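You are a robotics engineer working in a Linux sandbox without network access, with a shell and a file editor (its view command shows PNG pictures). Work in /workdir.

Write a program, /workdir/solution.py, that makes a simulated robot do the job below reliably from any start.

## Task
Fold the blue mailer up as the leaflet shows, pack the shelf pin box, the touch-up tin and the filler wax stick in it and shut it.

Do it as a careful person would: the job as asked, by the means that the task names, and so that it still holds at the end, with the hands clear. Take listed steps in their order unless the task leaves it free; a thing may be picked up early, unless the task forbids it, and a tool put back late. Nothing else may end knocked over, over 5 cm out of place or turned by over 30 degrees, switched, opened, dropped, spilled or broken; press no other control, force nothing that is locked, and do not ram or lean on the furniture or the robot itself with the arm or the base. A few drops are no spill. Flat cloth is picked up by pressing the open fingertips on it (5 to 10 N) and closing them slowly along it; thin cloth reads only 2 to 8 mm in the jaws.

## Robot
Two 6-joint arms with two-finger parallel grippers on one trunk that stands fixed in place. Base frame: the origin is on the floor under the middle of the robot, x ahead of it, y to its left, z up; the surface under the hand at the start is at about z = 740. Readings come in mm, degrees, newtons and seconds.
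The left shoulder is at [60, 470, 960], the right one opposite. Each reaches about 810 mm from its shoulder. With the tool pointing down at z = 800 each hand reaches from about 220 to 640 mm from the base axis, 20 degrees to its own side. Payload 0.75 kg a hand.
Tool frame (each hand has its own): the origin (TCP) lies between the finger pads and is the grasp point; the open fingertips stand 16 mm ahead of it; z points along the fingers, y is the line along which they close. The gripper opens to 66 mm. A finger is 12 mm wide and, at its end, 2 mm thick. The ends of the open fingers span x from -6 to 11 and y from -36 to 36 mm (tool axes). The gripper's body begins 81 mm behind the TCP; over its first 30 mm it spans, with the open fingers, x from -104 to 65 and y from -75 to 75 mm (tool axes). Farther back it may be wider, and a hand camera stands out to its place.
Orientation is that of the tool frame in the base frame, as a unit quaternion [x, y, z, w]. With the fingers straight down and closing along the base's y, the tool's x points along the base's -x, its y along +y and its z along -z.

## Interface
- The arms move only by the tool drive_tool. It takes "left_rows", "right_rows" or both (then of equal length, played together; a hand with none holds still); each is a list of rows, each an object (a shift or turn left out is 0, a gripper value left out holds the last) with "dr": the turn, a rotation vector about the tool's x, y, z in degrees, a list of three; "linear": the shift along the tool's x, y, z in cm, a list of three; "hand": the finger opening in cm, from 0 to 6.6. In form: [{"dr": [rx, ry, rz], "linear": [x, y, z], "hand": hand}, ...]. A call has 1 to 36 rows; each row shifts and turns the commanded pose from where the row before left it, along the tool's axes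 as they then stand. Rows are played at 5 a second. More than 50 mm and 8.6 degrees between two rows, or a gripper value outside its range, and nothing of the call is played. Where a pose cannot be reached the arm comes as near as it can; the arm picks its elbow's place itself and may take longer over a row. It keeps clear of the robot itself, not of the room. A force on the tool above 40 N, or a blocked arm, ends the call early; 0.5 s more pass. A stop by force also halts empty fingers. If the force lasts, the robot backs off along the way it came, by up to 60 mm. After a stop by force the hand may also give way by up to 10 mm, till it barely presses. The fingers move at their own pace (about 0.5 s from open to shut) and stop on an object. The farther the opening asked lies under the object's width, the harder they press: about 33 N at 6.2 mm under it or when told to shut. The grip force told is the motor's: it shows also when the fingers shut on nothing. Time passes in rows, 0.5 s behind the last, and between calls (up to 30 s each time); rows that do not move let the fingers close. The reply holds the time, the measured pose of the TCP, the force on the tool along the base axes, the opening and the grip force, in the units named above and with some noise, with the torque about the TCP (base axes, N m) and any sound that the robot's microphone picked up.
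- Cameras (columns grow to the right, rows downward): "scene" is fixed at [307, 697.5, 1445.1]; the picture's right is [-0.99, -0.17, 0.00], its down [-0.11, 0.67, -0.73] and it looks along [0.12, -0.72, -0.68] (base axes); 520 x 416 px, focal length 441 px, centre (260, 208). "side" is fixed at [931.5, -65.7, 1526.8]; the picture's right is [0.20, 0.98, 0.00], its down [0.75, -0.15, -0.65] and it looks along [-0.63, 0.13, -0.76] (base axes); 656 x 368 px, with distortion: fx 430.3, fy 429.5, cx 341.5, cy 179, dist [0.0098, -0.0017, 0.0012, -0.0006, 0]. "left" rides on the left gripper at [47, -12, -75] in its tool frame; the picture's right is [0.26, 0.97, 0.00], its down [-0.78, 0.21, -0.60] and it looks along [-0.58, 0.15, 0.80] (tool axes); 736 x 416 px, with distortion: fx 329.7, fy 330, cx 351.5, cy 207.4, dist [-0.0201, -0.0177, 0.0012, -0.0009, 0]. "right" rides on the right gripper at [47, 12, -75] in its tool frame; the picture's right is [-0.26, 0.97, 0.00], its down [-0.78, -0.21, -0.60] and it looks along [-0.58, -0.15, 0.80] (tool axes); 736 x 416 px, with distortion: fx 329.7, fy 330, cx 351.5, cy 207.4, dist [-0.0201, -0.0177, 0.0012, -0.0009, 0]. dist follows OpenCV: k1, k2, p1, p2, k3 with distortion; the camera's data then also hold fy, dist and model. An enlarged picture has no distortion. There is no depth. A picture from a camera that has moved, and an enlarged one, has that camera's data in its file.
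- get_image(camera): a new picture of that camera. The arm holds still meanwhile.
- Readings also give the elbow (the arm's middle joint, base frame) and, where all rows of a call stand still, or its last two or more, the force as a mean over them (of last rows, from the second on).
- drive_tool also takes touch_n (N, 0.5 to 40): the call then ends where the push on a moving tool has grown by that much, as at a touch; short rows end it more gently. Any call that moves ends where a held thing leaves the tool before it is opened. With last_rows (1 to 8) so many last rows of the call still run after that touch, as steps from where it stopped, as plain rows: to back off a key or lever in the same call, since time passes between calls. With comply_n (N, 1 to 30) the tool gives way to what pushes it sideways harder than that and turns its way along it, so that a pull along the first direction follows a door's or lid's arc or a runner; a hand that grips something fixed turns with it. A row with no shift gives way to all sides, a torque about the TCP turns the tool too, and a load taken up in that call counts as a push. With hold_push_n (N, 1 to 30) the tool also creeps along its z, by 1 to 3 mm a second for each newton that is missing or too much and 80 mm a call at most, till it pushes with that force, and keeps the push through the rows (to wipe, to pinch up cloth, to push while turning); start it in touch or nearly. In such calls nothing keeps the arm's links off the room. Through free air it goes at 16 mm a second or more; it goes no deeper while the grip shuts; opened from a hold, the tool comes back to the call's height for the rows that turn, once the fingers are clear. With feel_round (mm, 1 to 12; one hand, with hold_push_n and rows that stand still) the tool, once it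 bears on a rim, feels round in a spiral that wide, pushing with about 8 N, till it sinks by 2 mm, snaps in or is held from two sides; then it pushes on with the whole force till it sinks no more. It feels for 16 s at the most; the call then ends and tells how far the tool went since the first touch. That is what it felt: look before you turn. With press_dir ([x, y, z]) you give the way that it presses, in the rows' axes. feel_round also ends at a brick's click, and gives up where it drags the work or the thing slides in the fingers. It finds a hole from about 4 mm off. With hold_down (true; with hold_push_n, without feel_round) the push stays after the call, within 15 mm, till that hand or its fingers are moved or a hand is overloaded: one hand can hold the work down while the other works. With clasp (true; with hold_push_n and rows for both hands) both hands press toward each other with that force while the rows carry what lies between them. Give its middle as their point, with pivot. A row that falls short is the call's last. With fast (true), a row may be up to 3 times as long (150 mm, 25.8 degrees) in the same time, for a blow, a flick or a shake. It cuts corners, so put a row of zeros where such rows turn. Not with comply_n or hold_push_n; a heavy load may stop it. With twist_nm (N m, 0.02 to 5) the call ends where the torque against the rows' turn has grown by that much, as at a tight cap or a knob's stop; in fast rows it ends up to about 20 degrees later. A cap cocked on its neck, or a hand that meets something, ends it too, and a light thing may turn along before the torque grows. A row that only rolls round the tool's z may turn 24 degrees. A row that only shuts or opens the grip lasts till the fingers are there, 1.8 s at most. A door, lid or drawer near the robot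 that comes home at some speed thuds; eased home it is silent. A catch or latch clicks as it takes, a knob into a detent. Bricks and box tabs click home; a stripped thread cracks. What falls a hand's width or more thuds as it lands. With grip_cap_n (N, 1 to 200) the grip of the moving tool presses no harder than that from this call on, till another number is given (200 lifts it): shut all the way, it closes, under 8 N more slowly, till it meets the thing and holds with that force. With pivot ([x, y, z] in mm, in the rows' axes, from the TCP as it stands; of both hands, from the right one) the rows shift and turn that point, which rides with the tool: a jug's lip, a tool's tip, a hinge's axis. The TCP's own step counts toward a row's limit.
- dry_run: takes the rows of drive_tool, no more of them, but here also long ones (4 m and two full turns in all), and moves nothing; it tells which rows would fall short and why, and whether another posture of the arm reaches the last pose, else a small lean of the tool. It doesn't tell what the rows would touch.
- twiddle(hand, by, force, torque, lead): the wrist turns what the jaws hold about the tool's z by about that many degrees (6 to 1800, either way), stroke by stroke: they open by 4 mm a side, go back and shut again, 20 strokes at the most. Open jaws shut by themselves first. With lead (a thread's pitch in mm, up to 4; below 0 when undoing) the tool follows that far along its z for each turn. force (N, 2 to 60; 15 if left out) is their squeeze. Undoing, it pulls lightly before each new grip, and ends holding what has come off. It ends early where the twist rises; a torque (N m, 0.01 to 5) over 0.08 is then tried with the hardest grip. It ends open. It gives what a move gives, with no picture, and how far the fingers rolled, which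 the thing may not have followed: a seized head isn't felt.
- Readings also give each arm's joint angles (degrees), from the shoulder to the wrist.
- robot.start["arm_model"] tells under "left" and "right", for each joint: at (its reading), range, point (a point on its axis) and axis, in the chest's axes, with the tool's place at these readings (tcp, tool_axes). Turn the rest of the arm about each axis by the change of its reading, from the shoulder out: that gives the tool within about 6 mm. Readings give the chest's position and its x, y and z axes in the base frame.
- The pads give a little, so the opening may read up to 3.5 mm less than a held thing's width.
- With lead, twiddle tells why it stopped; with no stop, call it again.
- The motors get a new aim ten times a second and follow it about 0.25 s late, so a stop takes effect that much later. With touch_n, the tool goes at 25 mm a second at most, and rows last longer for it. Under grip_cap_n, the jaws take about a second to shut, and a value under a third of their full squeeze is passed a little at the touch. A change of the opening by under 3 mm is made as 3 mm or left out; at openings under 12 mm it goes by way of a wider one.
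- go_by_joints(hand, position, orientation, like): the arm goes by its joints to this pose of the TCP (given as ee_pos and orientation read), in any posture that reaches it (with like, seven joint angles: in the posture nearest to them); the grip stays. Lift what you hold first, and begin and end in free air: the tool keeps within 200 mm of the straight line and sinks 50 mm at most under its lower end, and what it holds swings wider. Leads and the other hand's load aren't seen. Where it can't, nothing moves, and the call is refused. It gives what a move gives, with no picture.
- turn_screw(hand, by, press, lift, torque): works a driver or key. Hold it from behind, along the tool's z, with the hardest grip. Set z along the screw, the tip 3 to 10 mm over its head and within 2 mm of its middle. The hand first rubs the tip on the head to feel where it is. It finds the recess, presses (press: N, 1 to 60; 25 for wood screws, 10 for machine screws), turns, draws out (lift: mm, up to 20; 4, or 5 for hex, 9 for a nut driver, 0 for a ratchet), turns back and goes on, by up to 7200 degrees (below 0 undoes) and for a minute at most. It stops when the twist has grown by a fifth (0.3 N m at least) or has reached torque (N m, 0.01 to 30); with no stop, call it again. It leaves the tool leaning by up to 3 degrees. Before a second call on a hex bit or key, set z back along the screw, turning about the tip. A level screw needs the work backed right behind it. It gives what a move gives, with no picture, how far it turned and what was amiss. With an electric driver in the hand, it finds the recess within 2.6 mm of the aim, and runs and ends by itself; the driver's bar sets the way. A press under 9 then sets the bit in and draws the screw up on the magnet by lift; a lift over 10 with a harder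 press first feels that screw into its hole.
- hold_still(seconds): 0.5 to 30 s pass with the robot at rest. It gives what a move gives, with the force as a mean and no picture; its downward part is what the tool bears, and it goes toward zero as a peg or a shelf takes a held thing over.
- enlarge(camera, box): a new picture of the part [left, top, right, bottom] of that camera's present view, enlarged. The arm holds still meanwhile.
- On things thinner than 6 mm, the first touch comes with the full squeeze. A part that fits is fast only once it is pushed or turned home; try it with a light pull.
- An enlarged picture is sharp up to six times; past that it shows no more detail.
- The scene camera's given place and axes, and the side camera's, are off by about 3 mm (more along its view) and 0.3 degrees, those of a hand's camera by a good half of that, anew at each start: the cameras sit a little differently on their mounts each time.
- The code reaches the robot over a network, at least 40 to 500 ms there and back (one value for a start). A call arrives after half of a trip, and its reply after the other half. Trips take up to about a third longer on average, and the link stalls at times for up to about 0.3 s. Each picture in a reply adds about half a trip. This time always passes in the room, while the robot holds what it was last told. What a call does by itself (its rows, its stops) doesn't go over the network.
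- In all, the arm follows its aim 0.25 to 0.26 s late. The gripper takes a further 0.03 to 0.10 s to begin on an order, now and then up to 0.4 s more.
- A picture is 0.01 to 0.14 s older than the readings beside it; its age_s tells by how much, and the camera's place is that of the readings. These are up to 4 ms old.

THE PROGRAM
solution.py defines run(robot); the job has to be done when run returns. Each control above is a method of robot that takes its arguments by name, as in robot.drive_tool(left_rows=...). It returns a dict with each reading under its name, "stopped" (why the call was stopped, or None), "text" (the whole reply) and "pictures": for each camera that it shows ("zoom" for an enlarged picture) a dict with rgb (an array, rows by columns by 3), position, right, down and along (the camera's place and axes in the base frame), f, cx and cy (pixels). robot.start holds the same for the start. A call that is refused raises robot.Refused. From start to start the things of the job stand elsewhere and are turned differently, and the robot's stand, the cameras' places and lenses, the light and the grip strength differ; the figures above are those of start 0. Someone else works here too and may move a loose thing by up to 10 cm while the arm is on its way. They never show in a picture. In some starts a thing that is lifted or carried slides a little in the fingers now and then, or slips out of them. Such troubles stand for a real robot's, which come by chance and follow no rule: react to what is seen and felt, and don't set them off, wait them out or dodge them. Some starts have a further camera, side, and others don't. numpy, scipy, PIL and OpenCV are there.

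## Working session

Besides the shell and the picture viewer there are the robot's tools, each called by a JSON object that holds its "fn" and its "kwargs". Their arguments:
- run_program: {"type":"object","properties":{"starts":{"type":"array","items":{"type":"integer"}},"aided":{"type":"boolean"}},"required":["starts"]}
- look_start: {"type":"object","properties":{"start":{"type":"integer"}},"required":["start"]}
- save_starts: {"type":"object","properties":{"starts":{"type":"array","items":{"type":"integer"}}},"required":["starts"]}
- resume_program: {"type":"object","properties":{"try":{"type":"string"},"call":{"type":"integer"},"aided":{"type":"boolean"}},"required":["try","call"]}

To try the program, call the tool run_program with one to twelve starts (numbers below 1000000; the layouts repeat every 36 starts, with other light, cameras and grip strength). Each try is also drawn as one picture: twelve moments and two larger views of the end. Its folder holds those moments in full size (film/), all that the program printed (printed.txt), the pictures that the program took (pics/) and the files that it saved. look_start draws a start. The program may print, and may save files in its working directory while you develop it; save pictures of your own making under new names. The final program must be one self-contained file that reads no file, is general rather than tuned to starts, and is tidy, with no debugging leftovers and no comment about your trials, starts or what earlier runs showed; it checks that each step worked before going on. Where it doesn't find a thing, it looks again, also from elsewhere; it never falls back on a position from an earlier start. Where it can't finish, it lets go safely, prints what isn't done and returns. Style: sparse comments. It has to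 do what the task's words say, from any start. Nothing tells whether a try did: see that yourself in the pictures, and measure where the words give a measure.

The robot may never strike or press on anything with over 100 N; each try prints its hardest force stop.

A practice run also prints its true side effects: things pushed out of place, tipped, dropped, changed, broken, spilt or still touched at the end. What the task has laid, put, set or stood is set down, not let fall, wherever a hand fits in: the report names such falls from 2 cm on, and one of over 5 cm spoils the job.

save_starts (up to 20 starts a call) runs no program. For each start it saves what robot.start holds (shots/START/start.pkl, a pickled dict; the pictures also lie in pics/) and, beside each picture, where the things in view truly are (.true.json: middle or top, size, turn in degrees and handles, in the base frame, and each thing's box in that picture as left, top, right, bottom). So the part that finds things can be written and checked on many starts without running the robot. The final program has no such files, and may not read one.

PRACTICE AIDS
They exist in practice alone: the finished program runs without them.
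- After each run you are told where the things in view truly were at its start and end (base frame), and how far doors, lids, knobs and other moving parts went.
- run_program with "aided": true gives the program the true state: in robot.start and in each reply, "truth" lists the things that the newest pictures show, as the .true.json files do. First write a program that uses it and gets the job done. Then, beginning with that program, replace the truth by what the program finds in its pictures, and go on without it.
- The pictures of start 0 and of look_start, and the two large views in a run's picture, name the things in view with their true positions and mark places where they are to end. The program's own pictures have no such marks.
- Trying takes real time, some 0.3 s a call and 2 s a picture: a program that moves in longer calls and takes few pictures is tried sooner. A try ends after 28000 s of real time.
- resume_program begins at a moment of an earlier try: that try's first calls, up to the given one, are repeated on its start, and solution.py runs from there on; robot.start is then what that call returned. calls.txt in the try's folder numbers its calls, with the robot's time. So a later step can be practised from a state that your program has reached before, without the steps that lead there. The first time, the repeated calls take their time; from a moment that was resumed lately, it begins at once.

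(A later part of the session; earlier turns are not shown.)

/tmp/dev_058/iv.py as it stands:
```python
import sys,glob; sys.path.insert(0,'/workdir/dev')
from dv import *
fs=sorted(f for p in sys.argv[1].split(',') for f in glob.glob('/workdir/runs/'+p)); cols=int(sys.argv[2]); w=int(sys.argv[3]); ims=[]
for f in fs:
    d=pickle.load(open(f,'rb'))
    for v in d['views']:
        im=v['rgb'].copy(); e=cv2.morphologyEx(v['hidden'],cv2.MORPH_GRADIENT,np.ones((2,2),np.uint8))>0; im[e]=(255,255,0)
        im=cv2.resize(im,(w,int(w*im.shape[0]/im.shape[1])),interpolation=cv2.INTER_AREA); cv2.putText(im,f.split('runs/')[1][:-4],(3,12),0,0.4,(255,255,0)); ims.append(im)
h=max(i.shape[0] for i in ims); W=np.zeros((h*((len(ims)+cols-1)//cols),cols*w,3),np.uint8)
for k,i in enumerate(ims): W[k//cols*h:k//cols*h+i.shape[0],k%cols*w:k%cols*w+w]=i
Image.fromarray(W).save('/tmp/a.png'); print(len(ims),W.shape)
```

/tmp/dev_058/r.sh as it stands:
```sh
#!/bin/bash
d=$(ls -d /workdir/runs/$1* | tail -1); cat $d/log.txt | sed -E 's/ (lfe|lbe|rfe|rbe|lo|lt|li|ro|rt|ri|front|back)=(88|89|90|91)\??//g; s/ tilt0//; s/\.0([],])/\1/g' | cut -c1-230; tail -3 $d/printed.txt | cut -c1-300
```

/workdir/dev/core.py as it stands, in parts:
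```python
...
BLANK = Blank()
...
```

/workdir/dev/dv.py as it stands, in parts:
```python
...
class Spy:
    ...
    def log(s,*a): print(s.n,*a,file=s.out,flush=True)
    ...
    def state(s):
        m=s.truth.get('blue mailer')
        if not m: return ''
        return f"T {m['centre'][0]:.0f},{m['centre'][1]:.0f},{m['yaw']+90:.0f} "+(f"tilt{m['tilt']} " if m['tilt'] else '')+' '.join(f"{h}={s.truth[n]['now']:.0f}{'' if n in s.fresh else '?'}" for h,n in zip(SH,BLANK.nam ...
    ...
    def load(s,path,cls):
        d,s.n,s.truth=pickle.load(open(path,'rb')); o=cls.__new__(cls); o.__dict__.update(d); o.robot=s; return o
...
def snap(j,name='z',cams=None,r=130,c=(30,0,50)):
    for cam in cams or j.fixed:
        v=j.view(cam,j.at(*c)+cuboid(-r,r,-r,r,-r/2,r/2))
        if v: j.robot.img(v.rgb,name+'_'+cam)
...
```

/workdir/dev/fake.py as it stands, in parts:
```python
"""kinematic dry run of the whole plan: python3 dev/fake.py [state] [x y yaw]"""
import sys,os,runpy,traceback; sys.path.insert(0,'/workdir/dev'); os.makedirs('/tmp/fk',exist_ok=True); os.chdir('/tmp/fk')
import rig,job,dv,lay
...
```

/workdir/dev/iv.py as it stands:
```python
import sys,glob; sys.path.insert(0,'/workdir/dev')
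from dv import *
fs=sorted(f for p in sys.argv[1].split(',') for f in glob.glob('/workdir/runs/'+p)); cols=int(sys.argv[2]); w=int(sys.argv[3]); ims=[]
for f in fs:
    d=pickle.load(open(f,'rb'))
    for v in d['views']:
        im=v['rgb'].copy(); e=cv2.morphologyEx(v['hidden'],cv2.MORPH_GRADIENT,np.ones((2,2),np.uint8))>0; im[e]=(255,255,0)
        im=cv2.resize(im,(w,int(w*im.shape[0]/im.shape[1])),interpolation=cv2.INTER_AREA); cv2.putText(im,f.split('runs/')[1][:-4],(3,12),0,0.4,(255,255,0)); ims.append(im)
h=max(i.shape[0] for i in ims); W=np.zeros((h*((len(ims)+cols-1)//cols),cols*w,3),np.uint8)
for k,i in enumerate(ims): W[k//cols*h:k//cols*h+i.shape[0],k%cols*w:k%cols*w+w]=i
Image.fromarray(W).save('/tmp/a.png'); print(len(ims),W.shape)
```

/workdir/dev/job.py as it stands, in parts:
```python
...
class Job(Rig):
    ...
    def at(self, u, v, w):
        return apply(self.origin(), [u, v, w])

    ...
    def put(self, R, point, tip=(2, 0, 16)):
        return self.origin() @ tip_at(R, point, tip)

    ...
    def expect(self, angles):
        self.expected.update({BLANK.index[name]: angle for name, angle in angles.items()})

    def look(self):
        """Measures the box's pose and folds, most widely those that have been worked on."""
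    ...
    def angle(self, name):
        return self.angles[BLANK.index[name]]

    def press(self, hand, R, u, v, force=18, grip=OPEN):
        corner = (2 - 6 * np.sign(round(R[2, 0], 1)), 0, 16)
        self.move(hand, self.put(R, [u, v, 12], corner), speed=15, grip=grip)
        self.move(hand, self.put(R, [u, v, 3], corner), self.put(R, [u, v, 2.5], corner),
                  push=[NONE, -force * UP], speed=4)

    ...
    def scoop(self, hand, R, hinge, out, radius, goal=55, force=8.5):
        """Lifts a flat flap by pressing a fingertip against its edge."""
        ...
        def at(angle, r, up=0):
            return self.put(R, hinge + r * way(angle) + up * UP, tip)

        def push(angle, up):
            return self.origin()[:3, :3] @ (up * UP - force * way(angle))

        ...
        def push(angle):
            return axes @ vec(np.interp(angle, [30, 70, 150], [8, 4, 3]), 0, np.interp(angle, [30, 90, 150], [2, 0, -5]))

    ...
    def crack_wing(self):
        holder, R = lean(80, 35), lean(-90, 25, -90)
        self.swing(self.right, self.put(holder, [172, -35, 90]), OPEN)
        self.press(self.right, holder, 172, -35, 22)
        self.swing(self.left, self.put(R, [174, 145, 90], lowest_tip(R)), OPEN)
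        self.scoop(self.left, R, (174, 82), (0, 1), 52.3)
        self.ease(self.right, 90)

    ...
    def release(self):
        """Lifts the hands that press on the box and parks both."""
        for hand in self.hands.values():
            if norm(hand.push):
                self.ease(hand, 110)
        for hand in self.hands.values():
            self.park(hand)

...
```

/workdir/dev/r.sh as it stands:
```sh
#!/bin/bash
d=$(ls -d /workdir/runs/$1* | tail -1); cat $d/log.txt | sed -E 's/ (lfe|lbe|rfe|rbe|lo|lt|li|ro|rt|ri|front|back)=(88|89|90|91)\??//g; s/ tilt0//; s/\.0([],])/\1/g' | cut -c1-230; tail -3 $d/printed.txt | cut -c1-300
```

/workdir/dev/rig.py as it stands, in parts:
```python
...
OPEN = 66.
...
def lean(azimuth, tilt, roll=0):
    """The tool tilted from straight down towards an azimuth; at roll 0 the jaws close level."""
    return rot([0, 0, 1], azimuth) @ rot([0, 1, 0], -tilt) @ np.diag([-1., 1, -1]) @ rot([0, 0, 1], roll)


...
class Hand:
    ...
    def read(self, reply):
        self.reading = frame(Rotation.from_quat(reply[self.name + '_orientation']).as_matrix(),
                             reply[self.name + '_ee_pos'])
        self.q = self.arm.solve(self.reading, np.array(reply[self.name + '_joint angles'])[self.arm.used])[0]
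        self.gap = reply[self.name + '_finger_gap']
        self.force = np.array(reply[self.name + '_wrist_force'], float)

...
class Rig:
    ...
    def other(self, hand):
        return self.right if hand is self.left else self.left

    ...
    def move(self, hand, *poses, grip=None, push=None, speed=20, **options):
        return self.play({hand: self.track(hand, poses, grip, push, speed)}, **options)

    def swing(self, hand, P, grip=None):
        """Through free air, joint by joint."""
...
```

```bash
cd /workdir; dev/r.sh 059 | head -90
```

```text
0 == finding the mailer
7 search [350.  50. 740.  -9.] 0.91
9 fit [352.7  50.8 740.   -7.9] 0.93 623 T 355,51,-8 
30 left [ 9 10 10 10 10 10 10  9]
51 right [10 10  9 10  9  9 10 10]
51 == making room
53 see i1 shelf left 0.83 [427. 407. 123.] err [-1. -1.] 1
55 see i2 shelf left 0.88 [427. 407. 123.] err [-1. -1.] 1
57 see i3 touch left 0.89 [601. 251.   0.] err [-1.  0.] 0
59 see i4 touch left 0.93 [600. 251.   0.] err [-1.5  0. ] 0
62 see i5 fille right 0.91 [ 445. -259.  159.] err [ 0. -1.] 1
64 see i6 fille right 0.89 [ 445. -259.  159.] err [ 0. -1.] 1
67 see i7 touch left 0.92 [600. 251.   0.] err [-1.5  0. ] 0
70 see i8 touch left 0.95 [600. 251.   0.] err [-2.5  0. ] 0
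72 down [-3.9  4.  -4.5] [-14.    5.7   3.2]
73 grip 47.0
75 see i9 touch left 0.45 [346. 489.   0.] err [ 2.6 -2.4] 0
75 slide [ 5.8 -2.4  0. ]
77 set [-1.5  1.4 -0.5] [ 1.9 -0.3  2.3] 47.0
81 see i10 touch left 0.65 [334. 495.   0.] err [-2.   0.5] 0
84 see i11 fille right 0.89 [ 445. -259.  159.] err [ 0. -1.] 1
87 see i12 fille right 0.87 [ 443. -259.  159.] err [-2. -1.] 1
89 down [-1.5  0.5 -0.9] [ 1.2 -0.6  2.5]
90 grip 0.0
90 STUCK the filler wax stick is not in the fingers
97 LOOK v13 [352.8  50.9  -7.9] 0.93  err [-2.2 -0.1  0.1] 
99 see i14 shelf left 0.88 [427. 407. 123.] err [-1. -1.] 1
101 see i15 touch left 0.72 [335. 495.   0.] err [-1.   0.5] 0
104 see i16 fille right 0.78 [ 519. -301.  159.] err [ 4. -2.] 1
109 LOOK v17 [352.8  50.9  -7.9] 0.92  err [-2.2 -0.1  0.1] 
109 == folding up the front wall
124 LOOK v18 [358.6   4.2  -1.3] 0.93  err [-1.4 -0.8 -0.3] 
135 LOOK v19 [359.2   4.6  -1.5] 0.93 front=9 err [-1.8 -0.4 -0.5] 
142 crease 151 156 [-8.7  5.7 12.3] T 362,5,-2 front=149 lfe=-34 rfe=-34
144 crease 156 158.5 [-6.5  4.5  9.9] T 362,5,-2 front=154 lfe=-54 rfe=-54
145 crease 157 158.5 [-4.3  1.4  9.2] T 362,5,-2 front=154 lfe=-57 rfe=-57
146 crease 157 158.5 [-5.   0.3  7.8] T 362,5,-2 front=155 lfe=-59 rfe=-59
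154 LOOK v20 [360.8   4.9  -1.9] 0.93 front=92 lfe=-32 rfe=-32 err [-2.2 -0.1  0.1] 
154 == folding up the back wall
162 miss -1.4 [171.6 132.9  -0.1] [-14.7  16.7   6.2]
164 scoop [164.2  96.1  39.8] [-12.5   8.5   2.3] T 363,6,-2 
173 LOOK v21 [361.5   5.7  -2.1] 0.91 back=-1 lid=1 lw=0 err [-1.5 -0.3 -0.1] 
181 miss -1.6 [172.2 132.7  -0.1] [-14.7  17.3   5.8]
183 scoop [163.9  95.5  40.6] [-13.    8.    0.2] T 364,7,-2 
192 LOOK v22 [362.6   6.5  -2.2] 0.92 back=-1 lid=1 lw=0 err [-1.4 -0.5 -0.2] 
200 miss -1.3 [172.6 133.   -0.1] [-9.3 13.5  3.8]
202 scoop [165.   96.5  41.4] [-12.8   8.5   0.7] T 365,8,-2 
211 LOOK v23 [363.7   7.8  -2.5] 0.92 back=-1 lid=1 lw=0 err [-1.3 -0.2 -0.5] 
219 miss -1.4 [172.4 132.9  -0.2] [-13.   16.1   4.6]
221 scoop [164.3  96.   41.4] [-13.    9.4   0.7] T 366,9,-3 
230 LOOK v24 [365.    9.3  -2.8] 0.91 back=-1 lid=1 lw=0 err [-2.  -0.7  0.2] 
Not done: folding up the back wall, folding in the left ears, folding in the right ears, locking the left side wall, locking the right side wall, bending the tuck, bending the right wing, bending the left wing, packing the shelf pin box, packing the touch-up tin, packing the filler wax stick, shutti
```

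View /workdir/runs/059_start38/film.png

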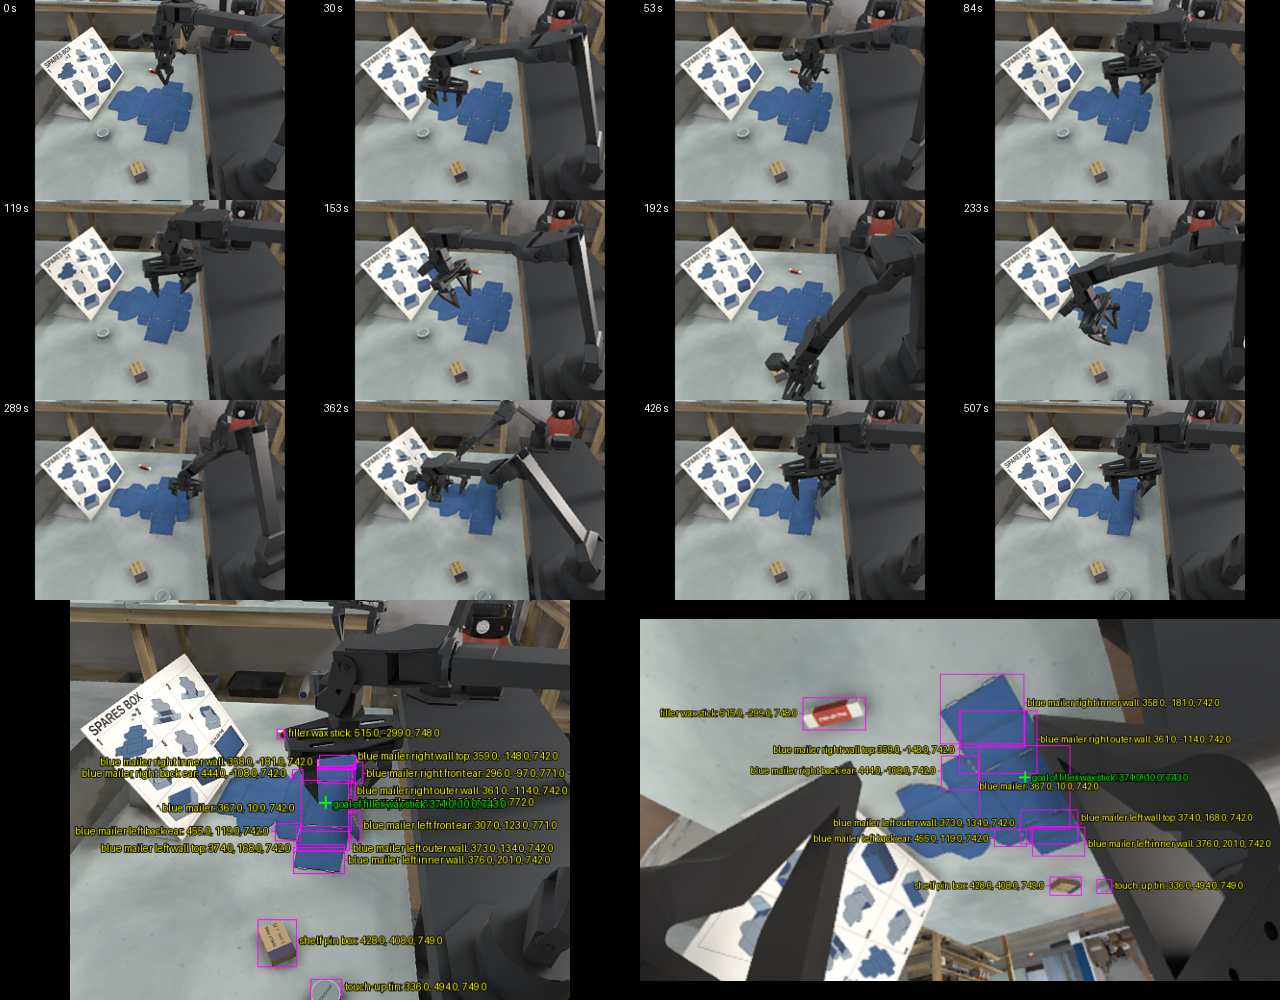

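```bash
cd /workdir
ls runs/059_start38/*.st | head -30; grep -n "def scoop" -A28 dev/job_050.bak | head -40; python3 - <<'E'
import sys; sys.path.insert(0,'dev')
from core import *
i=BLANK.index['left wing']; print(BLANK.outline[i]); print(BLANK.outline[BLANK.index['front']]); print(BLANK.outline[BLANK.index['tuck']])
E
python3 dev/iv.py '059*/v019.pkl' 2 600
```

```text
runs/059_start38/s0.st
runs/059_start38/s109.st
runs/059_start38/s135.st
runs/059_start38/s154.st
runs/059_start38/s173.st
runs/059_start38/s192.st
runs/059_start38/s211.st
runs/059_start38/s51.st
runs/059_start38/s97.st
83:    def scoop(self, hand, R, hinge, out, radius, goal=55, force=8.5):
84-        """Lifts a flat flap by pressing a fingertip against its edge."""
85-        hinge, out, tip = vec(*hinge, 0), vec(*out, 0), lowest_tip(R)
86-
87-        def way(angle):
88-            return cos(angle) * out + sin(angle) * UP
89-
90-        def at(angle, r, up=0):
91-            return self.put(R, hinge + r * way(angle) + up * UP, tip)
92-
93-        def push(angle, up):
94-            return self.origin()[:3, :3] @ (up * UP - force * way(angle))
95-
96-        self.swing(hand, at(0, radius + 10, 70), OPEN)
97-        self.move(hand, at(0, radius + 5, 12))
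98-        self.move(hand, at(0, radius + 5), push=-4 * UP, speed=4)
99-        self.move(hand, at(0, radius), push=push(0, -3), speed=2)
100-        miss = (self.where(hand, tip) - hinge) @ out - radius
101-        self.robot.log('miss', round(miss, 1), self.where(hand, tip), hand.force)
102-        hinge += np.clip(miss, -3, 3) * out
103-        self.move(hand, at(0.1 * goal, radius), at(0.25 * goal, radius), push=[push(3, 1), push(6, 1.5)], speed=5)
104-        arc = np.linspace(0.45 * goal, goal, 4)
105-        self.move(hand, *[at(angle, radius) for angle in arc], push=[push(angle / 2, 0) for angle in arc], speed=8)
106-        self.robot.log('scoop', self.where(hand, tip), hand.force, self.robot.state())
107-        self.call('hold_still', seconds=3)
108-        self.move(hand, at(goal - 6, radius + 8), at(0.55 * goal, radius + 28))
109-
110-    def crack_front(self):
111-        """One finger holds the floor down beside the crease while the other lifts the wall by its notch."""
[[117.7  82. ]
 [121.   92.7]
 [125.7 101. ]
 [133.3 111. ]
 [143.3 121. ]
 [162.  134.3]
 [194.7 134.3]
 [213.   82. ]]
[[ -54.           91.        ]
 [-115.3          91.        ]
 [-115.3          10.8       ]
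 [-110.            9.35307436]
 [-106.12013072    5.4       ]
 [-104.7403362     0.94128202]
 [-104.7403362    -0.94128202]
 [-106.12013072   -5.4       ]
 [-110.           -9.35307436]
 [-115.3         -10.8       ]
 [-115.3         -91.        ]
 [ -54.          -91.        ]]
[[219.1         77.7       ]
 [255.7         77.7       ]
 [262.81752527  76.31649324]
 [269.13502884  72.13502884]
 [273.31649324  65.81752527]
 [274.7         58.7       ]
 [274.7        -58.7       ]
 [273.31649324 -65.81752527]
 [269.13502884 -72.13502884]
 [262.81752527 -76.31649324]
 [255.7        -77.7       ]
 [219.1        -77.7       ]]
4 (960, 1200, 3)
```

View /tmp/a.png

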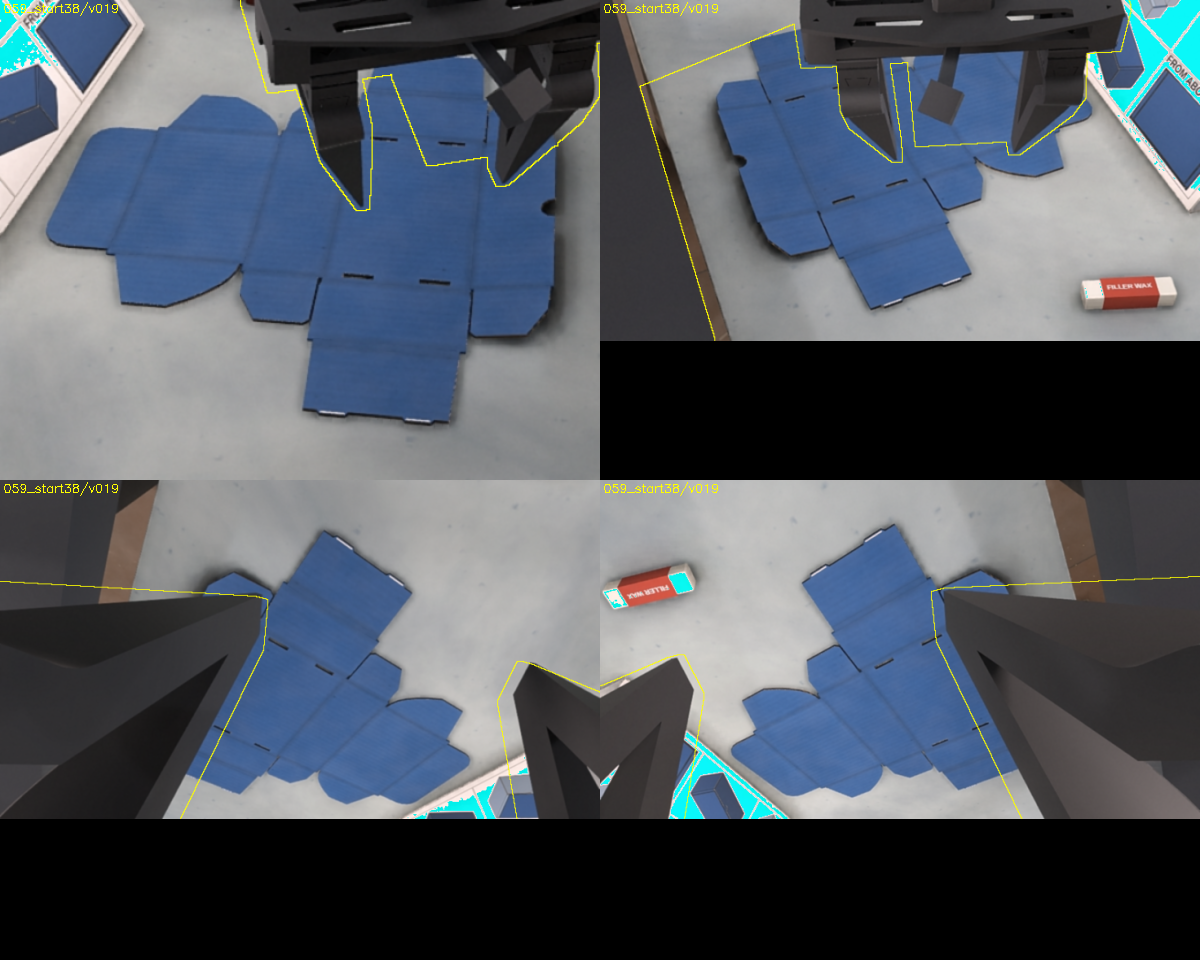

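```bash
cd /workdir; python3 - <<'E'
import re
s=open('dev/job.py').read()
old=s[s.index("        self.move(hand, at(0.1 * goal, radius), at(0.25"):s.index("        self.robot.log('scoop'")]
new='''        arc = goal * vec(0.1, 0.35, 0.7, 1)
        self.move(hand, *[at(angle, radius) for angle in arc], push=[push(angle / 2, 2 - angle / 30) for angle in arc], speed=25)
'''
s=s.replace(old,new)
open('dev/job.py','w').write(s)
E
cat > solution.py <<'E'
import sys; sys.path.insert(0,'/workdir/dev')
from dv import *
from job import *
def run(robot):
    spy=Spy(robot); j=spy.load('/workdir/runs/059_start38/s154.st',Job)
    j.expect({'left wing':20}); j.crack_wing(); j.release(); j.look()
    j.snap('w',r=50,c=(174,110,10)); spy.log(spy.state())
    holder, R = lean(-80, 35), lean(90, 25, 90)
    j.swing(j.left, j.put(holder, [172, 35, 90]), OPEN)
    j.press(j.left, holder, 172, 35, 22)
    j.scoop(j.right, R, (174, -82), (0, -1), 52.3, force=11)
    j.expect({'right wing':20}); j.release(); j.look()
    j.snap('w',r=50,c=(174,-110,10)); spy.log(spy.state())
E
```

```text
(no output)
```

{"fn": "resume_program", "kwargs": {"try": "059_start38", "call": 154, "aided": true}}

```text
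start 38: the program ran to its end; ended at 416 s after 39 calls; force stops 0; side effects: none; picture: runs/060_start38/film.png
truly, at the start (base frame, mm): blue mailer middle [355.0, 51.0, 741.0], turned -98.0 degrees; shelf pin box middle [428.0, 408.0, 749.0], turned -58.0 degrees; blue mailer inside top [359.0, 51.0, 743.0], turned -98.0 degrees; touch-up tin middle [602.0, 251.0, 749.0], turned -122.0 degrees; filler wax stick middle [445.0, -258.0, 748.0], turned -22.0 degrees; blue mailer left wall top middle [376.0, 208.0, 741.0], turned to 0.0 degrees (shut 90.0, open 0.0); blue mailer left inner wall middle [381.0, 241.0, 741.0], turned to 0.0 degrees (shut 90.0, open 0.0); blue mailer left outer wall middle [372.0, 174.0, 741.0], turned to -0.0 degrees (shut 90.0, open 0.0); blue mailer left front ear middle [288.0, 176.0, 741.0], turned to -0.0 degrees (shut 90.0, open 0.0); blue mailer left back ear middle [453.0, 153.0, 741.0], turned to 0.0 degrees (shut 90.0, open 0.0); blue mailer right front ear middle [257.0, -50.0, 741.0], turned to -0.0 degrees (shut 90.0, open 0.0); blue mailer right outer wall middle [338.0, -71.0, 741.0], turned to -0.0 degrees (shut 90.0, open 0.0); blue mailer right wall top middle [333.0, -105.0, 741.0], turned to 0.0 degrees (shut 90.0, open 0.0); blue mailer right inner wall middle [328.0, -138.0, 741.0], turned to 0.0 degrees (shut 90.0, open 0.0); blue mailer front wall middle [271.0, 63.0, 741.0], turned to 0.0 degrees (shut 90.0, open 0.0); blue mailer right back ear middle [421.0, -73.0, 741.0], turned to 0.0 degrees (shut 90.0, open 0.0)
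truly, at the end (base frame, mm): blue mailer middle [365.0, 6.0, 742.0], turned -92.0 degrees; shelf pin box middle [428.0, 408.0, 749.0], turned -58.0 degrees; blue mailer inside top [369.0, 6.0, 743.0], turned -92.0 degrees; touch-up tin middle [336.0, 494.0, 749.0], turned -121.0 degrees; filler wax stick middle [515.0, -299.0, 748.0], turned -22.0 degrees; blue mailer left inner wall middle [371.0, 197.0, 742.0], turned to -0.0 degrees (shut 90.0, open 0.0); blue mailer right inner wall middle [358.0, -185.0, 742.0], turned to -0.0 degrees (shut 90.0, open 0.0); blue mailer left wall top middle [370.0, 163.0, 742.0], turned to 0.2 degrees (shut 90.0, open 0.0); blue mailer left front ear middle [303.0, 118.0, 771.0], turned to -32.0 degrees (shut 90.0, open 0.0); blue mailer right wall top middle [359.0, -152.0, 742.0], turned to 0.2 degrees (shut 90.0, open 0.0); blue mailer right front ear middle [295.0, -102.0, 771.0], turned to -32.0 degrees (shut 90.0, open 0.0); blue mailer left outer wall middle [369.0, 130.0, 742.0], turned to 0.0 degrees (shut 90.0, open 0.0); blue mailer right outer wall middle [360.0, -118.0, 742.0], turned to 0.0 degrees (shut 90.0, open 0.0); blue mailer right back ear middle [444.0, -111.0, 742.0], turned to 0.1 degrees (shut 90.0, open 0.0); blue mailer left back ear middle [452.0, 116.0, 742.0], turned to 0.1 degrees (shut 90.0, open 0.0); blue mailer right lid wing middle [529.0, -101.0, 754.0], turned to 32.8 degrees (shut 90.0, open 0.0)
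truly, parts that move: blue mailer left wall top turns from 90 (shut) to 0 (open) degrees: 0 at the start, 0 to 0.2 on the way, 0.2 at the end; blue mailer left inner wall turns from 90 (shut) to 0 (open) degrees: 0 at the start, 0 to 0 on the way, -0 at the end; blue mailer left outer wall turns from 90 (shut) to 0 (open) degrees: -0 at the start, -0 to -0 on the way, 0 at the end; blue mailer left front ear turns from 90 (shut) to 0 (open) degrees: -0 at the start, -59.1 to -0 on the way, -32 at the end; blue mailer left back ear turns from 90 (shut) to 0 (open) degrees: 0 at the start, 0 to 0.1 on the way, 0.1 at the end; blue mailer right front ear turns from 90 (shut) to 0 (open) degrees: -0 at the start, -59.1 to -0 on the way, -32 at the end; blue mailer right outer wall turns from 90 (shut) to 0 (open) degrees: -0 at the start, -0 to 0.1 on the way, 0 at the end; blue mailer right wall top turns from 90 (shut) to 0 (open) degrees: 0 at the start, 0 to 0.3 on the way, 0.2 at the end
```

```bash
cd /workdir; dev/r.sh 060 | head -40
```

```text
162 miss -1.3 [171.6 133.   -0.1] [-15.7  17.9   7.2]
163 scoop [164.1  96.4  41.2] [-12.2   8.8   1.7] T 363,6,-2 
172 LOOK v1 [361.7   5.8  -2.2] 0.91 lw=0 err [-2.3 -0.2 -0.2] 
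174 T 364,6,-2 front=93 lfe=-32 rfe=-32
181 miss -0.7 [ 171.8 -133.6   -0.1] [-11.2 -17.6   6.7]
182 scoop [ 172.5 -106.6   45.8] [ -5.4 -10.9   9.1] T 364,6,-2 rw=61
191 LOOK v4 [362.7   5.2  -2. ] 0.91 rw=33 err [-2.3 -0.8 -0. ] 
193 T 365,6,-2 lfe=-32 rfe=-32 rw=33
```

```bash
cd /workdir; cat > solution.py <<'E'
import sys; sys.path.insert(0,'/workdir/dev')
from dv import *
from job import *
def attempt(j,hand,R,force):
    s=hand.sign; other=j.other(hand); holder=lean(80*s,35); name=hand.name+' wing'
    j.swing(other, j.put(holder, [172, -35*s, 90]), OPEN)
    j.press(other, holder, 172, -35*s, 22)
    j.scoop(hand, R, (174, 82*s), (0, s), 52.3, force=force)
    j.expect({name:20}); j.release(); j.look()
    j.robot.log('RESULT',hand.name,force,j.angle(name)); return j.angle(name)>8
def run(robot):
    spy=Spy(robot); j=spy.load('/workdir/runs/059_start38/s154.st',Job)
    for f in (10,11.5,13,15):
        if attempt(j,j.left,lean(-90,25,-90),f): break
    for f in (6,7,8.5,10):
        if attempt(j,j.right,lean(90,25,90),f): break
E
```

```text
(no output)
```

{"fn": "resume_program", "kwargs": {"try": "059_start38", "call": 154}}

```text
start 38: the program ran to its end; ended at 480 s after 68 calls; force stops 0; side effects: none; picture: runs/061_start38/film.png
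truly, at the start (base frame, mm): blue mailer middle [355.0, 51.0, 741.0], turned -98.0 degrees; shelf pin box middle [428.0, 408.0, 749.0], turned -58.0 degrees; blue mailer inside top [359.0, 51.0, 743.0], turned -98.0 degrees; touch-up tin middle [602.0, 251.0, 749.0], turned -122.0 degrees; filler wax stick middle [445.0, -258.0, 748.0], turned -22.0 degrees; blue mailer left wall top middle [376.0, 208.0, 741.0], turned to 0.0 degrees (shut 90.0, open 0.0); blue mailer left inner wall middle [381.0, 241.0, 741.0], turned to 0.0 degrees (shut 90.0, open 0.0); blue mailer left outer wall middle [372.0, 174.0, 741.0], turned to -0.0 degrees (shut 90.0, open 0.0); blue mailer left front ear middle [288.0, 176.0, 741.0], turned to -0.0 degrees (shut 90.0, open 0.0); blue mailer left back ear middle [453.0, 153.0, 741.0], turned to 0.0 degrees (shut 90.0, open 0.0); blue mailer right front ear middle [257.0, -50.0, 741.0], turned to -0.0 degrees (shut 90.0, open 0.0); blue mailer right outer wall middle [338.0, -71.0, 741.0], turned to -0.0 degrees (shut 90.0, open 0.0); blue mailer right wall top middle [333.0, -105.0, 741.0], turned to 0.0 degrees (shut 90.0, open 0.0); blue mailer right inner wall middle [328.0, -138.0, 741.0], turned to 0.0 degrees (shut 90.0, open 0.0); blue mailer front wall middle [271.0, 63.0, 741.0], turned to 0.0 degrees (shut 90.0, open 0.0); blue mailer right back ear middle [421.0, -73.0, 741.0], turned to 0.0 degrees (shut 90.0, open 0.0)
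truly, at the end (base frame, mm): blue mailer middle [364.0, 6.0, 742.0], turned -92.0 degrees; shelf pin box middle [428.0, 408.0, 749.0], turned -58.0 degrees; blue mailer inside top [368.0, 6.0, 743.0], turned -92.0 degrees; touch-up tin middle [336.0, 494.0, 749.0], turned -121.0 degrees; filler wax stick middle [515.0, -299.0, 748.0], turned -22.0 degrees; blue mailer left inner wall middle [372.0, 197.0, 742.0], turned to -0.0 degrees (shut 90.0, open 0.0); blue mailer right inner wall middle [356.0, -185.0, 742.0], turned to -0.0 degrees (shut 90.0, open 0.0); blue mailer left wall top middle [370.0, 163.0, 742.0], turned to 0.2 degrees (shut 90.0, open 0.0); blue mailer left front ear middle [303.0, 118.0, 771.0], turned to -32.0 degrees (shut 90.0, open 0.0); blue mailer right wall top middle [357.0, -152.0, 742.0], turned to 0.2 degrees (shut 90.0, open 0.0); blue mailer right front ear middle [294.0, -102.0, 771.0], turned to -32.0 degrees (shut 90.0, open 0.0); blue mailer left outer wall middle [369.0, 130.0, 742.0], turned to 0.0 degrees (shut 90.0, open 0.0); blue mailer right outer wall middle [359.0, -118.0, 742.0], turned to 0.0 degrees (shut 90.0, open 0.0); blue mailer right back ear middle [442.0, -111.0, 742.0], turned to 0.1 degrees (shut 90.0, open 0.0); blue mailer left back ear middle [451.0, 116.0, 742.0], turned to 0.1 degrees (shut 90.0, open 0.0); blue mailer right lid wing middle [527.0, -102.0, 754.0], turned to 33.3 degrees (shut 90.0, open 0.0)
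truly, parts that move: blue mailer left wall top turns from 90 (shut) to 0 (open) degrees: 0 at the start, 0 to 0.2 on the way, 0.2 at the end; blue mailer left inner wall turns from 90 (shut) to 0 (open) degrees: 0 at the start, 0 to 0 on the way, -0 at the end; blue mailer left outer wall turns from 90 (shut) to 0 (open) degrees: -0 at the start, -0 to -0 on the way, 0 at the end; blue mailer left front ear turns from 90 (shut) to 0 (open) degrees: -0 at the start, -32 to -0 on the way, -32 at the end; blue mailer left back ear turns from 90 (shut) to 0 (open) degrees: 0 at the start, 0 to 0.1 on the way, 0.1 at the end; blue mailer right front ear turns from 90 (shut) to 0 (open) degrees: -0 at the start, -32 to -0 on the way, -32 at the end; blue mailer right outer wall turns from 90 (shut) to 0 (open) degrees: -0 at the start, -0 to -0 on the way, 0 at the end; blue mailer right wall top turns from 90 (shut) to 0 (open) degrees: 0 at the start, 0 to 0.2 on the way, 0.2 at the end
```

```bash
cd /workdir; dev/r.sh 061 | head -40
```

```text
161 miss -1.2 [172.5 133.1  -0. ] [-7.6 14.5  4.6]
162 scoop [162.6  94.2  40.3] [-13.3   8.    0.5] T 363,5,-2 
171 LOOK v1 [361.5   5.6  -2.1] 0.92 lw=3 err [-1.5  0.6 -0.1] 
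171 RESULT left 10 3.114469633807746
178 miss -2.4 [171.7 131.9  -0.1] [-11.9  20.    5.4]
179 scoop [164.1  93.4  39.5] [-11.    9.8   1. ] T 363,5,-2 
188 LOOK v2 [361.5   5.8  -2.4] 0.90 lw=41 err [-1.5  0.8 -0.4] 
188 RESULT left 11.5 40.7367250656458
195 miss -0.7 [ 172.8 -133.6    0.1] [-10.5 -12.5   7.7]
196 scoop [ 165.8 -103.7   40. ] [-8.8 -6.3  1.9] T 363,5,-2 
205 LOOK v3 [361.6   5.7  -2.3] 0.92 rw=4 err [-1.4  0.7 -0.3] 
205 RESULT right 6 3.9375931527704107
212 miss -1.8 [ 171.6 -132.5    0.1] [ -9.9 -11.6   6. ]
213 scoop [ 167.  -104.2   38.8] [-8.2 -7.   0.8] T 363,5,-2 
222 LOOK v4 [362.1   5.2  -2.3] 0.91 rw=34 err [-0.9  0.2 -0.3] 
222 RESULT right 7 33.55373413534865
```

```bash
cd /workdir; cat dev/core.py | sed -n 95,313p; ls shots | tr '\n' ' '; cat dev/fake.py
```

```text
    def __init__(self):
        table = blank_panels()
        self.names = [t[0] for t in table]
        self.index = {n: i for i, n in enumerate(self.names)}
        self.parent = [self.index.get(t[1], -1) for t in table]
        self.pivot = np.array([(*t[2], 1.5) for t in table])
        self.axis = np.array([(*t[3], 0.) for t in table])
        self.outline = [np.array(t[4], float) for t in table]
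        self.sides = [ConvexHull(o).equations for o in self.outline]
        self.corners = [np.array([(*p, w) for p in o for w in (0.5, 2.5)]) for o in self.outline]
        self.grid = [spread(o, sides) for o, sides in zip(self.outline, self.sides)]
        self.moved_by = np.eye(len(table), dtype=bool)
        for i, p in enumerate(self.parent[1:], 1):
            self.moved_by[i] |= self.moved_by[p]
        edges = []
        for i, (o, t) in enumerate(zip(self.outline, table)):
            turn = np.sign(np.sum(o[:, 0] * np.roll(o[:, 1], -1) - o[:, 1] * np.roll(o[:, 0], -1)))
            edges += [(i, o[k], o[(k + 1) % len(o)], turn, k in t[5]) for k in range(len(o))]
        for su in (1, -1):
            for sv in (1, -1):
                o = np.array([(17, 84.7), (39.7, 84.7), (39.7, 89.3), (17, 89.3)]) * (su, sv)
                edges += [(0, o[k], o[(k + 1) % 4], -su * sv, True) for k in range(4)]
        rows = []
        for i, a, b, turn, cut in edges:
            along, length = unit(b - a), norm(b - a)
            n = max(1, round(length / (4 if cut else 8)))
            for s in (np.arange(n) + 0.5) / n:
                rows.append((i, *(a + s * (b - a)), along[1] * turn, -along[0] * turn, cut))
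        rows = np.array(rows)
        self.panel, self.point, self.out, self.cut = rows[:, 0].astype(int), rows[:, 1:3], rows[:, 3:5], rows[:, 5] > 0

    def frames(self, pose, angles):
        F = [placed(pose)]
        for i in range(1, len(self.names)):
            F.append(F[self.parent[i]] @ about(self.axis[i], self.pivot[i], angles[i]))
        return np.array(F)

    def hits(self, F, eye, X):
        """Where the rays from eye through X meet each panel (1 is at X, inf is a miss)."""
        t = np.full((len(F), len(X)), np.inf)
        for i, M in enumerate(F):
            e, d = apply(inv(M), eye), (X - eye) @ M[:3, :3]
            with np.errstate(divide='ignore', invalid='ignore'):
                s = (1.5 - e[2]) / d[:, 2]
                q = e[:2] + s[:, None] * d[:, :2]
                inside = (q @ self.sides[i][:, :2].T + self.sides[i][:, 2]).max(1) < 0
            t[i] = np.where(inside & (s > 0), s, np.inf)
        return t


BLANK = Blank()


# ---------------------------------------------------------------- the arms

def cuboid(x0, x1, y0, y1, z0, z1):
    return np.array([(x, y, z) for x in (x0, x1) for y in (y0, y1) for z in (z0, z1)], float)


def gripper_parts(gap):
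    """Corner points of the gripper's convex parts, in tool axes."""
    sections = [(16, -4, 8, -1, 2), (-36, -24, 24, 4, 23), (-54, -31, 28, 6, 26), (-73, -19, 17, 8, 26)]
    parts = [np.array([(x, s * (gap / 2 + y), z) for z, x0, x1, y0, y1 in sections
                       for x in (x0, x1) for y in (y0, y1)], float) for s in (1, -1)]
    return parts + [cuboid(-42, 16, -76, 76, -100, -73), cuboid(-42, 22, -25, 25, -200, -100),
                    cuboid(-108, -42, -23, 23, -125, -85), cuboid(16, 65, -25, 25, -100, -70)]


class Arm:
    def __init__(self, model, chest):
        used = [i for i, a in enumerate(model['axis']) if norm(a) > 0.5]
        self.used = used
        self.zero = np.array(model['at'], float)[used]
        self.range = np.array(model['range'], float)[used]
        self.point = np.array(model['point'], float)[used] + chest
        self.axis = np.array([unit(model['axis'][i]) for i in used])
        U, _, V = np.linalg.svd(np.array(model['tool_axes'], float).T)
        self.tool = frame(U @ V, np.array(model['tcp']) + chest)

    def chain(self, q):
        """The tool's pose and the joints' axes and places."""
        M, axes, points = np.eye(4), [], []
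        for a, p, turn in zip(self.axis, self.point, q - self.zero):
            axes.append(M[:3, :3] @ a)
            points.append(apply(M, p))
            M = M @ about(a, p, turn)
        return M @ self.tool, np.array(axes), np.array(points)

    def solve(self, P, q=None):
        """Joint angles for the pose P (the nearest to q, if given) and the miss in mm."""
        fresh = q is None
        q = np.array(self.zero if fresh else q, float)
        for _ in range(60):
            M, axes, points = self.chain(q)
            e = np.r_[P[:3, 3] - M[:3, 3], 200 * rotvec(P[:3, :3] @ M[:3, :3].T)]
            if norm(e) < 0.02:
                break
            J = np.hstack([np.cross(axes, M[:3, 3] - points), 200 * axes]).T
            step = np.degrees(np.linalg.solve(J.T @ J + 30 * np.eye(6), J.T @ e))
            q += step / max(1, abs(step).max() / 20)
            q[2] = max(q[2], self.range[2, 0] + 14)
        if fresh:
            if q[4] < 0:
                q[3:] = q[3] + 180, -q[4], q[5] + 180
            return self.solve(P, (q + 180) % 360 - 180)
        return q, norm(e)

    def weight_torque(self, q):
        M, axes, p = self.chain(q)
        masses = [(1, 0.8, 0.3 * p[1] + 0.7 * p[2]), (2, 0.3, (p[2] + p[3]) / 2), (3, 0.4, (p[3] + p[4]) / 2),
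                  (5, 0.96, apply(M, [-15, 0, -95]))]
        torque = np.zeros(6)
        for last, mass, centre in masses:
            k = slice(last + 1)
            torque[k] += np.sum(axes[k] * np.cross(centre - p[k], [0, 0, -0.00981 * mass]), 1)
        return torque


# ---------------------------------------------------------------- pictures

class View:
    def __init__(self, picture, white=1):
        U, _, V = np.linalg.svd(np.array([picture[k] for k in ('right', 'down', 'along')], float).T)
        self.pose = frame(U @ V, picture['position'])
        self.f = vec(picture['f'], picture.get('fy', picture['f']))
        self.centre = vec(picture['cx'], picture['cy']) - 0.5
        self.dist = np.array(picture.get('dist', np.zeros(5)), float)
        self.rgb = gaussian_filter(np.float32(picture['rgb'] / np.asarray(white)), (0.7, 0.7, 0))
        self.size = vec(*self.rgb.shape[1::-1])
        red, green, blue = np.moveaxis(self.rgb, 2, 0)
        self.blue = blue - red
        self.hue = self.blue / (red + green + blue + 30)
        self.slope = np.gradient(self.blue)[::-1]
        self.hidden = np.zeros(self.blue.shape, np.uint8)

    def project(self, X):
        c = (X - self.pose[:3, 3]) @ self.pose[:3, :3]
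        p = np.clip(c[..., :2] / np.maximum(c[..., 2:], 1), -40, 40)
        k1, k2, p1, p2, _ = self.dist
        x, y = p[..., 0], p[..., 1]
        r2 = np.minimum(x * x + y * y, 2.2)
        k = 1 + k1 * r2 + k2 * r2 * r2
        p = np.stack([x * k + 2 * p1 * x * y + p2 * (r2 + 2 * x * x),
                      y * k + 2 * p2 * x * y + p1 * (r2 + 2 * y * y)], -1)
        return p * self.f + self.centre

    def depth(self, X):
        return (X - self.pose[:3, 3]) @ self.pose[:3, 2]

    def sample(self, image, p, order=1):
        return map_coordinates(image, [p[..., 1], p[..., 0]], order=order, mode='nearest')

    def hide(self, parts, margin):
        mask = np.zeros_like(self.hidden)
        for X in parts:
            d = self.depth(X) - 8
            front, behind = X[d > 0], X[d <= 0]
            if len(front):
                s = (d[d > 0, None] / (d[d > 0, None] - d[d <= 0]))[..., None]
                X = np.vstack([front, (front[:, None] * (1 - s) + behind * s).reshape(-1, 3)])
                cv2.fillConvexPoly(mask, cv2.convexHull(self.project(X).astype(np.int32)), 1)
        self.hidden |= cv2.dilate(mask, np.ones((2 * margin + 1,) * 2, np.uint8))

    def shows(self, p):
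        return np.all((p > 2) & (p < self.size - 3), -1) & (self.sample(self.hidden, p, 0) == 0)


def edge_points(view, F, panels=None):
    """The blank's edges that should show as blue against something else."""
    eye, M = view.pose[:3, 3], F[BLANK.panel]
    face = np.einsum('ni,ni->n', M[:, :3, 2], eye - M[:, :3, 3]) - 1.5
    local = np.c_[BLANK.point, np.where(face > 0, 3., 0.)]
    X = np.einsum('nij,nj->ni', M[:, :3, :3], local) + M[:, :3, 3]
    out = np.einsum('nij,nj->ni', M[:, :3, :2], BLANK.out)
    p, dist = view.project(X), norm(eye - X, axis=1)
    along = view.project(X + np.cross(M[:, :3, 2], out)) - p
    n = np.c_[along[:, 1], -along[:, 0]] / (norm(along, axis=1)[:, None] + 1e-9)
    n *= np.sign(np.sum(n * (view.project(X + out) - p), 1))[:, None]
    keep = view.shows(p) & (view.depth(X) > 30) & (abs(face) > 0.15 * dist)
    keep = np.flatnonzero(keep if panels is None else keep & panels[BLANK.panel])
    X, out, p, n, dist, panel = X[keep], out[keep], p[keep], n[keep], dist[keep], BLANK.panel[keep]
    own = (panel, np.arange(len(X)))
    t = BLANK.hits(F, eye, X - out)
    t[own] = np.inf
    seen = t.min(0, initial=np.inf) > 1 - 2 / dist
    t = BLANK.hits(F, eye, X + 3 * out)
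    t[own] = np.inf
    seen &= t.min(0, initial=np.inf) > 1 - 2 / dist
    clear = np.isinf(t.min(0, initial=np.inf))
    rim = 3 * np.sum(out * (eye - X), 1) / dist * view.f[0] / dist
    use = seen & (clear | (rim > 1.5) & BLANK.cut[keep])
    return X[use], p[use], n[use], panel[use]


def find_edges(view, p, n, reach):
    """How far along n the blue ends, and whether it does."""
    s = np.arange(-reach - 3, reach + 3.1, 0.5)
    q = p[:, None] + s[:, None] * n[:, None]
    gx, gy = (view.sample(g, q) for g in view.slope)
    fall = -(gx * n[:, :1] + gy * n[:, 1:])
    hue, shown = view.sample(view.hue, q), view.shows(q)
    inner, outer = np.roll(hue, 5, 1), np.minimum(np.roll(hue, -2, 1), np.roll(hue, -4, 1))
    good = (inner > 0.1) & (outer < 0.75 * inner) & (fall > 0.9 * np.hypot(gx, gy)) & (fall > 2.5)
    good &= (fall >= np.roll(fall, 1, 1)) & (fall > np.roll(fall, -1, 1)) & (abs(s) <= reach)
    good &= np.roll(shown, 5, 1) & np.roll(shown, -5, 1)
    score = np.where(good, np.minimum(fall, 10) / (1 + (1.5 * s / reach) ** 2), 0)
    k, i = np.clip(score.argmax(1), 1, len(s) - 2), np.arange(len(p))
    a, b, c = fall[i, k - 1], fall[i, k], fall[i, k + 1]
    return s[k] + 0.25 * (c - a) / np.maximum(2 * b - a - c, 1e-6), score[i, k] > 0


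def edge_gradient(view, X, p, n):
    """Pixels along n for each mm that X moves along the base axes."""
    return np.stack([np.sum((view.project(X + 0.1 * e) - p) * n, 1) / 0.1 for e in np.eye(3)], 1)


def shifted(M, twist):
    return frame(spin(twist[3:]) @ M[:3, :3], M[:3, 3] + twist[:3])
0 1 10 11 12 13 14 15 16 17 18 19 2 20 21 22 23 24 25 26 27 28 29 3 30 31 32 33 34 35 4 5 6 7 8 9 """kinematic dry run of the whole plan: python3 dev/fake.py [state] [x y yaw]"""
import sys,os,runpy,traceback; sys.path.insert(0,'/workdir/dev'); os.makedirs('/tmp/fk',exist_ok=True); os.chdir('/tmp/fk')
import rig,job,dv,lay
from job import *
ext={}
PN=['f+','f-','rail','body','block','cam','wrist','fore','upper','foot']
worst={}
def sep(A,B):
    n=np.vstack([A[1],-B[1],unit(B[0].mean(0)-A[0].mean(0))])
    return ((B[0]@n.T).min(0)-(A[0]@n.T).max(0)).max()
def hull(X): return X,ConvexHull(X).equations[:,:3]
BH=hull(BENCH)
def check(j,h,air):
    A=[hull(X) for X in h.parts()[:8]]; B=[hull(X) for X in j.other(h).parts()[:8]]
    st=[f for f in traceback.extract_stack() if f.filename.endswith('job.py')]
    key=' '.join(f'{f.name}:{f.lineno}' for f in st[-2:])
    def note(d,what,lim):
        k=key,what.split('/')[1] if what.split('/')[1] in ('bench','table','card') else ''
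        if d<lim and d<worst.get(k,(1e9,))[0]: worst[k]=(round(d),h.name,what)
    pts=np.vstack([apply(M,X) for M,X in zip(BLANK.frames(j.box,j.angles),BLANK.grid)]) if air else None
    for a,X in zip(PN,A):
        note(sep(X,BH),a+'/bench',12)
        if a[0]!='f' or a=='fore': note(X[0][:,2].min()-740,a+'/table',10)
        if air: e=ConvexHull(X[0]).equations; note((pts@e[:,:3].T+e[:,3]).max(1).min(),a+'/card',10)
        for b,Y in zip(PN,B):
            if norm(X[0].mean(0)-Y[0].mean(0))<350: note(sep(X,Y),a+'/'+b,12)
def play(self,tracks,**o):
    air=any(f.name=='swing' for f in traceback.extract_stack())
    if air and any(f.name=='park' for f in traceback.extract_stack()): keep=self.angles.copy(); look(self,True)
    else: keep=self.angles
    for h,steps in tracks.items():
        for q,p,g in steps:
            e=ext.setdefault(h.name,[q.copy(),q.copy(),0]); e[0]=np.minimum(e[0],q); e[1]=np.maximum(e[1],q); e[2]=max(e[2],abs(q-h.aim).max())
            h.command=h.lead(q,p); h.q=q; h.grip=g; h.gap=max(g,8)
            check(self,h,air)
    self.angles=keep; self.heard='click click'
    return {'stopped':None,'text':''}
def look(j,keep=False):
    for i,a in j.expected.items(): j.angles[i]=a
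    if not keep: j.expected={}
rig.Rig.play=play; rig.Rig.call=lambda *a,**k:{'stopped':None,'text':''}
class V: hidden=np.zeros(3)
rig.Rig.view=lambda *a:V; Job.look=look; Job.sight=lambda j,t,v,p,*a:p; Job.holds=lambda *a:True
Job.set_crease=lambda j,h,pose,push,goal,r: j.move(h,pose(goal+4))
def let_go(j): traceback.print_exc(-4); raise SystemExit
Job.let_go=let_go
dv.Spy.log=lambda *a:None; dv.FAKE.append(1)
class R: start=lay.start(2); Refused=Exception
j=Job(dv.Spy(R)); T=lay.truth(2)
for h in j.hands.values(): h.q=h.aim=h.joints(rest_pose(h)); h.command=rest_pose(h)
j.box=HOME.copy()
if len(sys.argv)>3: j.box[[0,1,3]]=[float(a) for a in sys.argv[-3:]]
for t in j.things: t.place=vec(*T[t.name]['centre'][:2],740,T[t.name]['yaw'])
j.done=1
try: j.run()
finally:
    for k,e in ext.items(): print(k,e[0].round(),e[1].round(),'step',round(e[2],1))
    for k,v in worst.items(): print('CLOSE',k[0],v)
```

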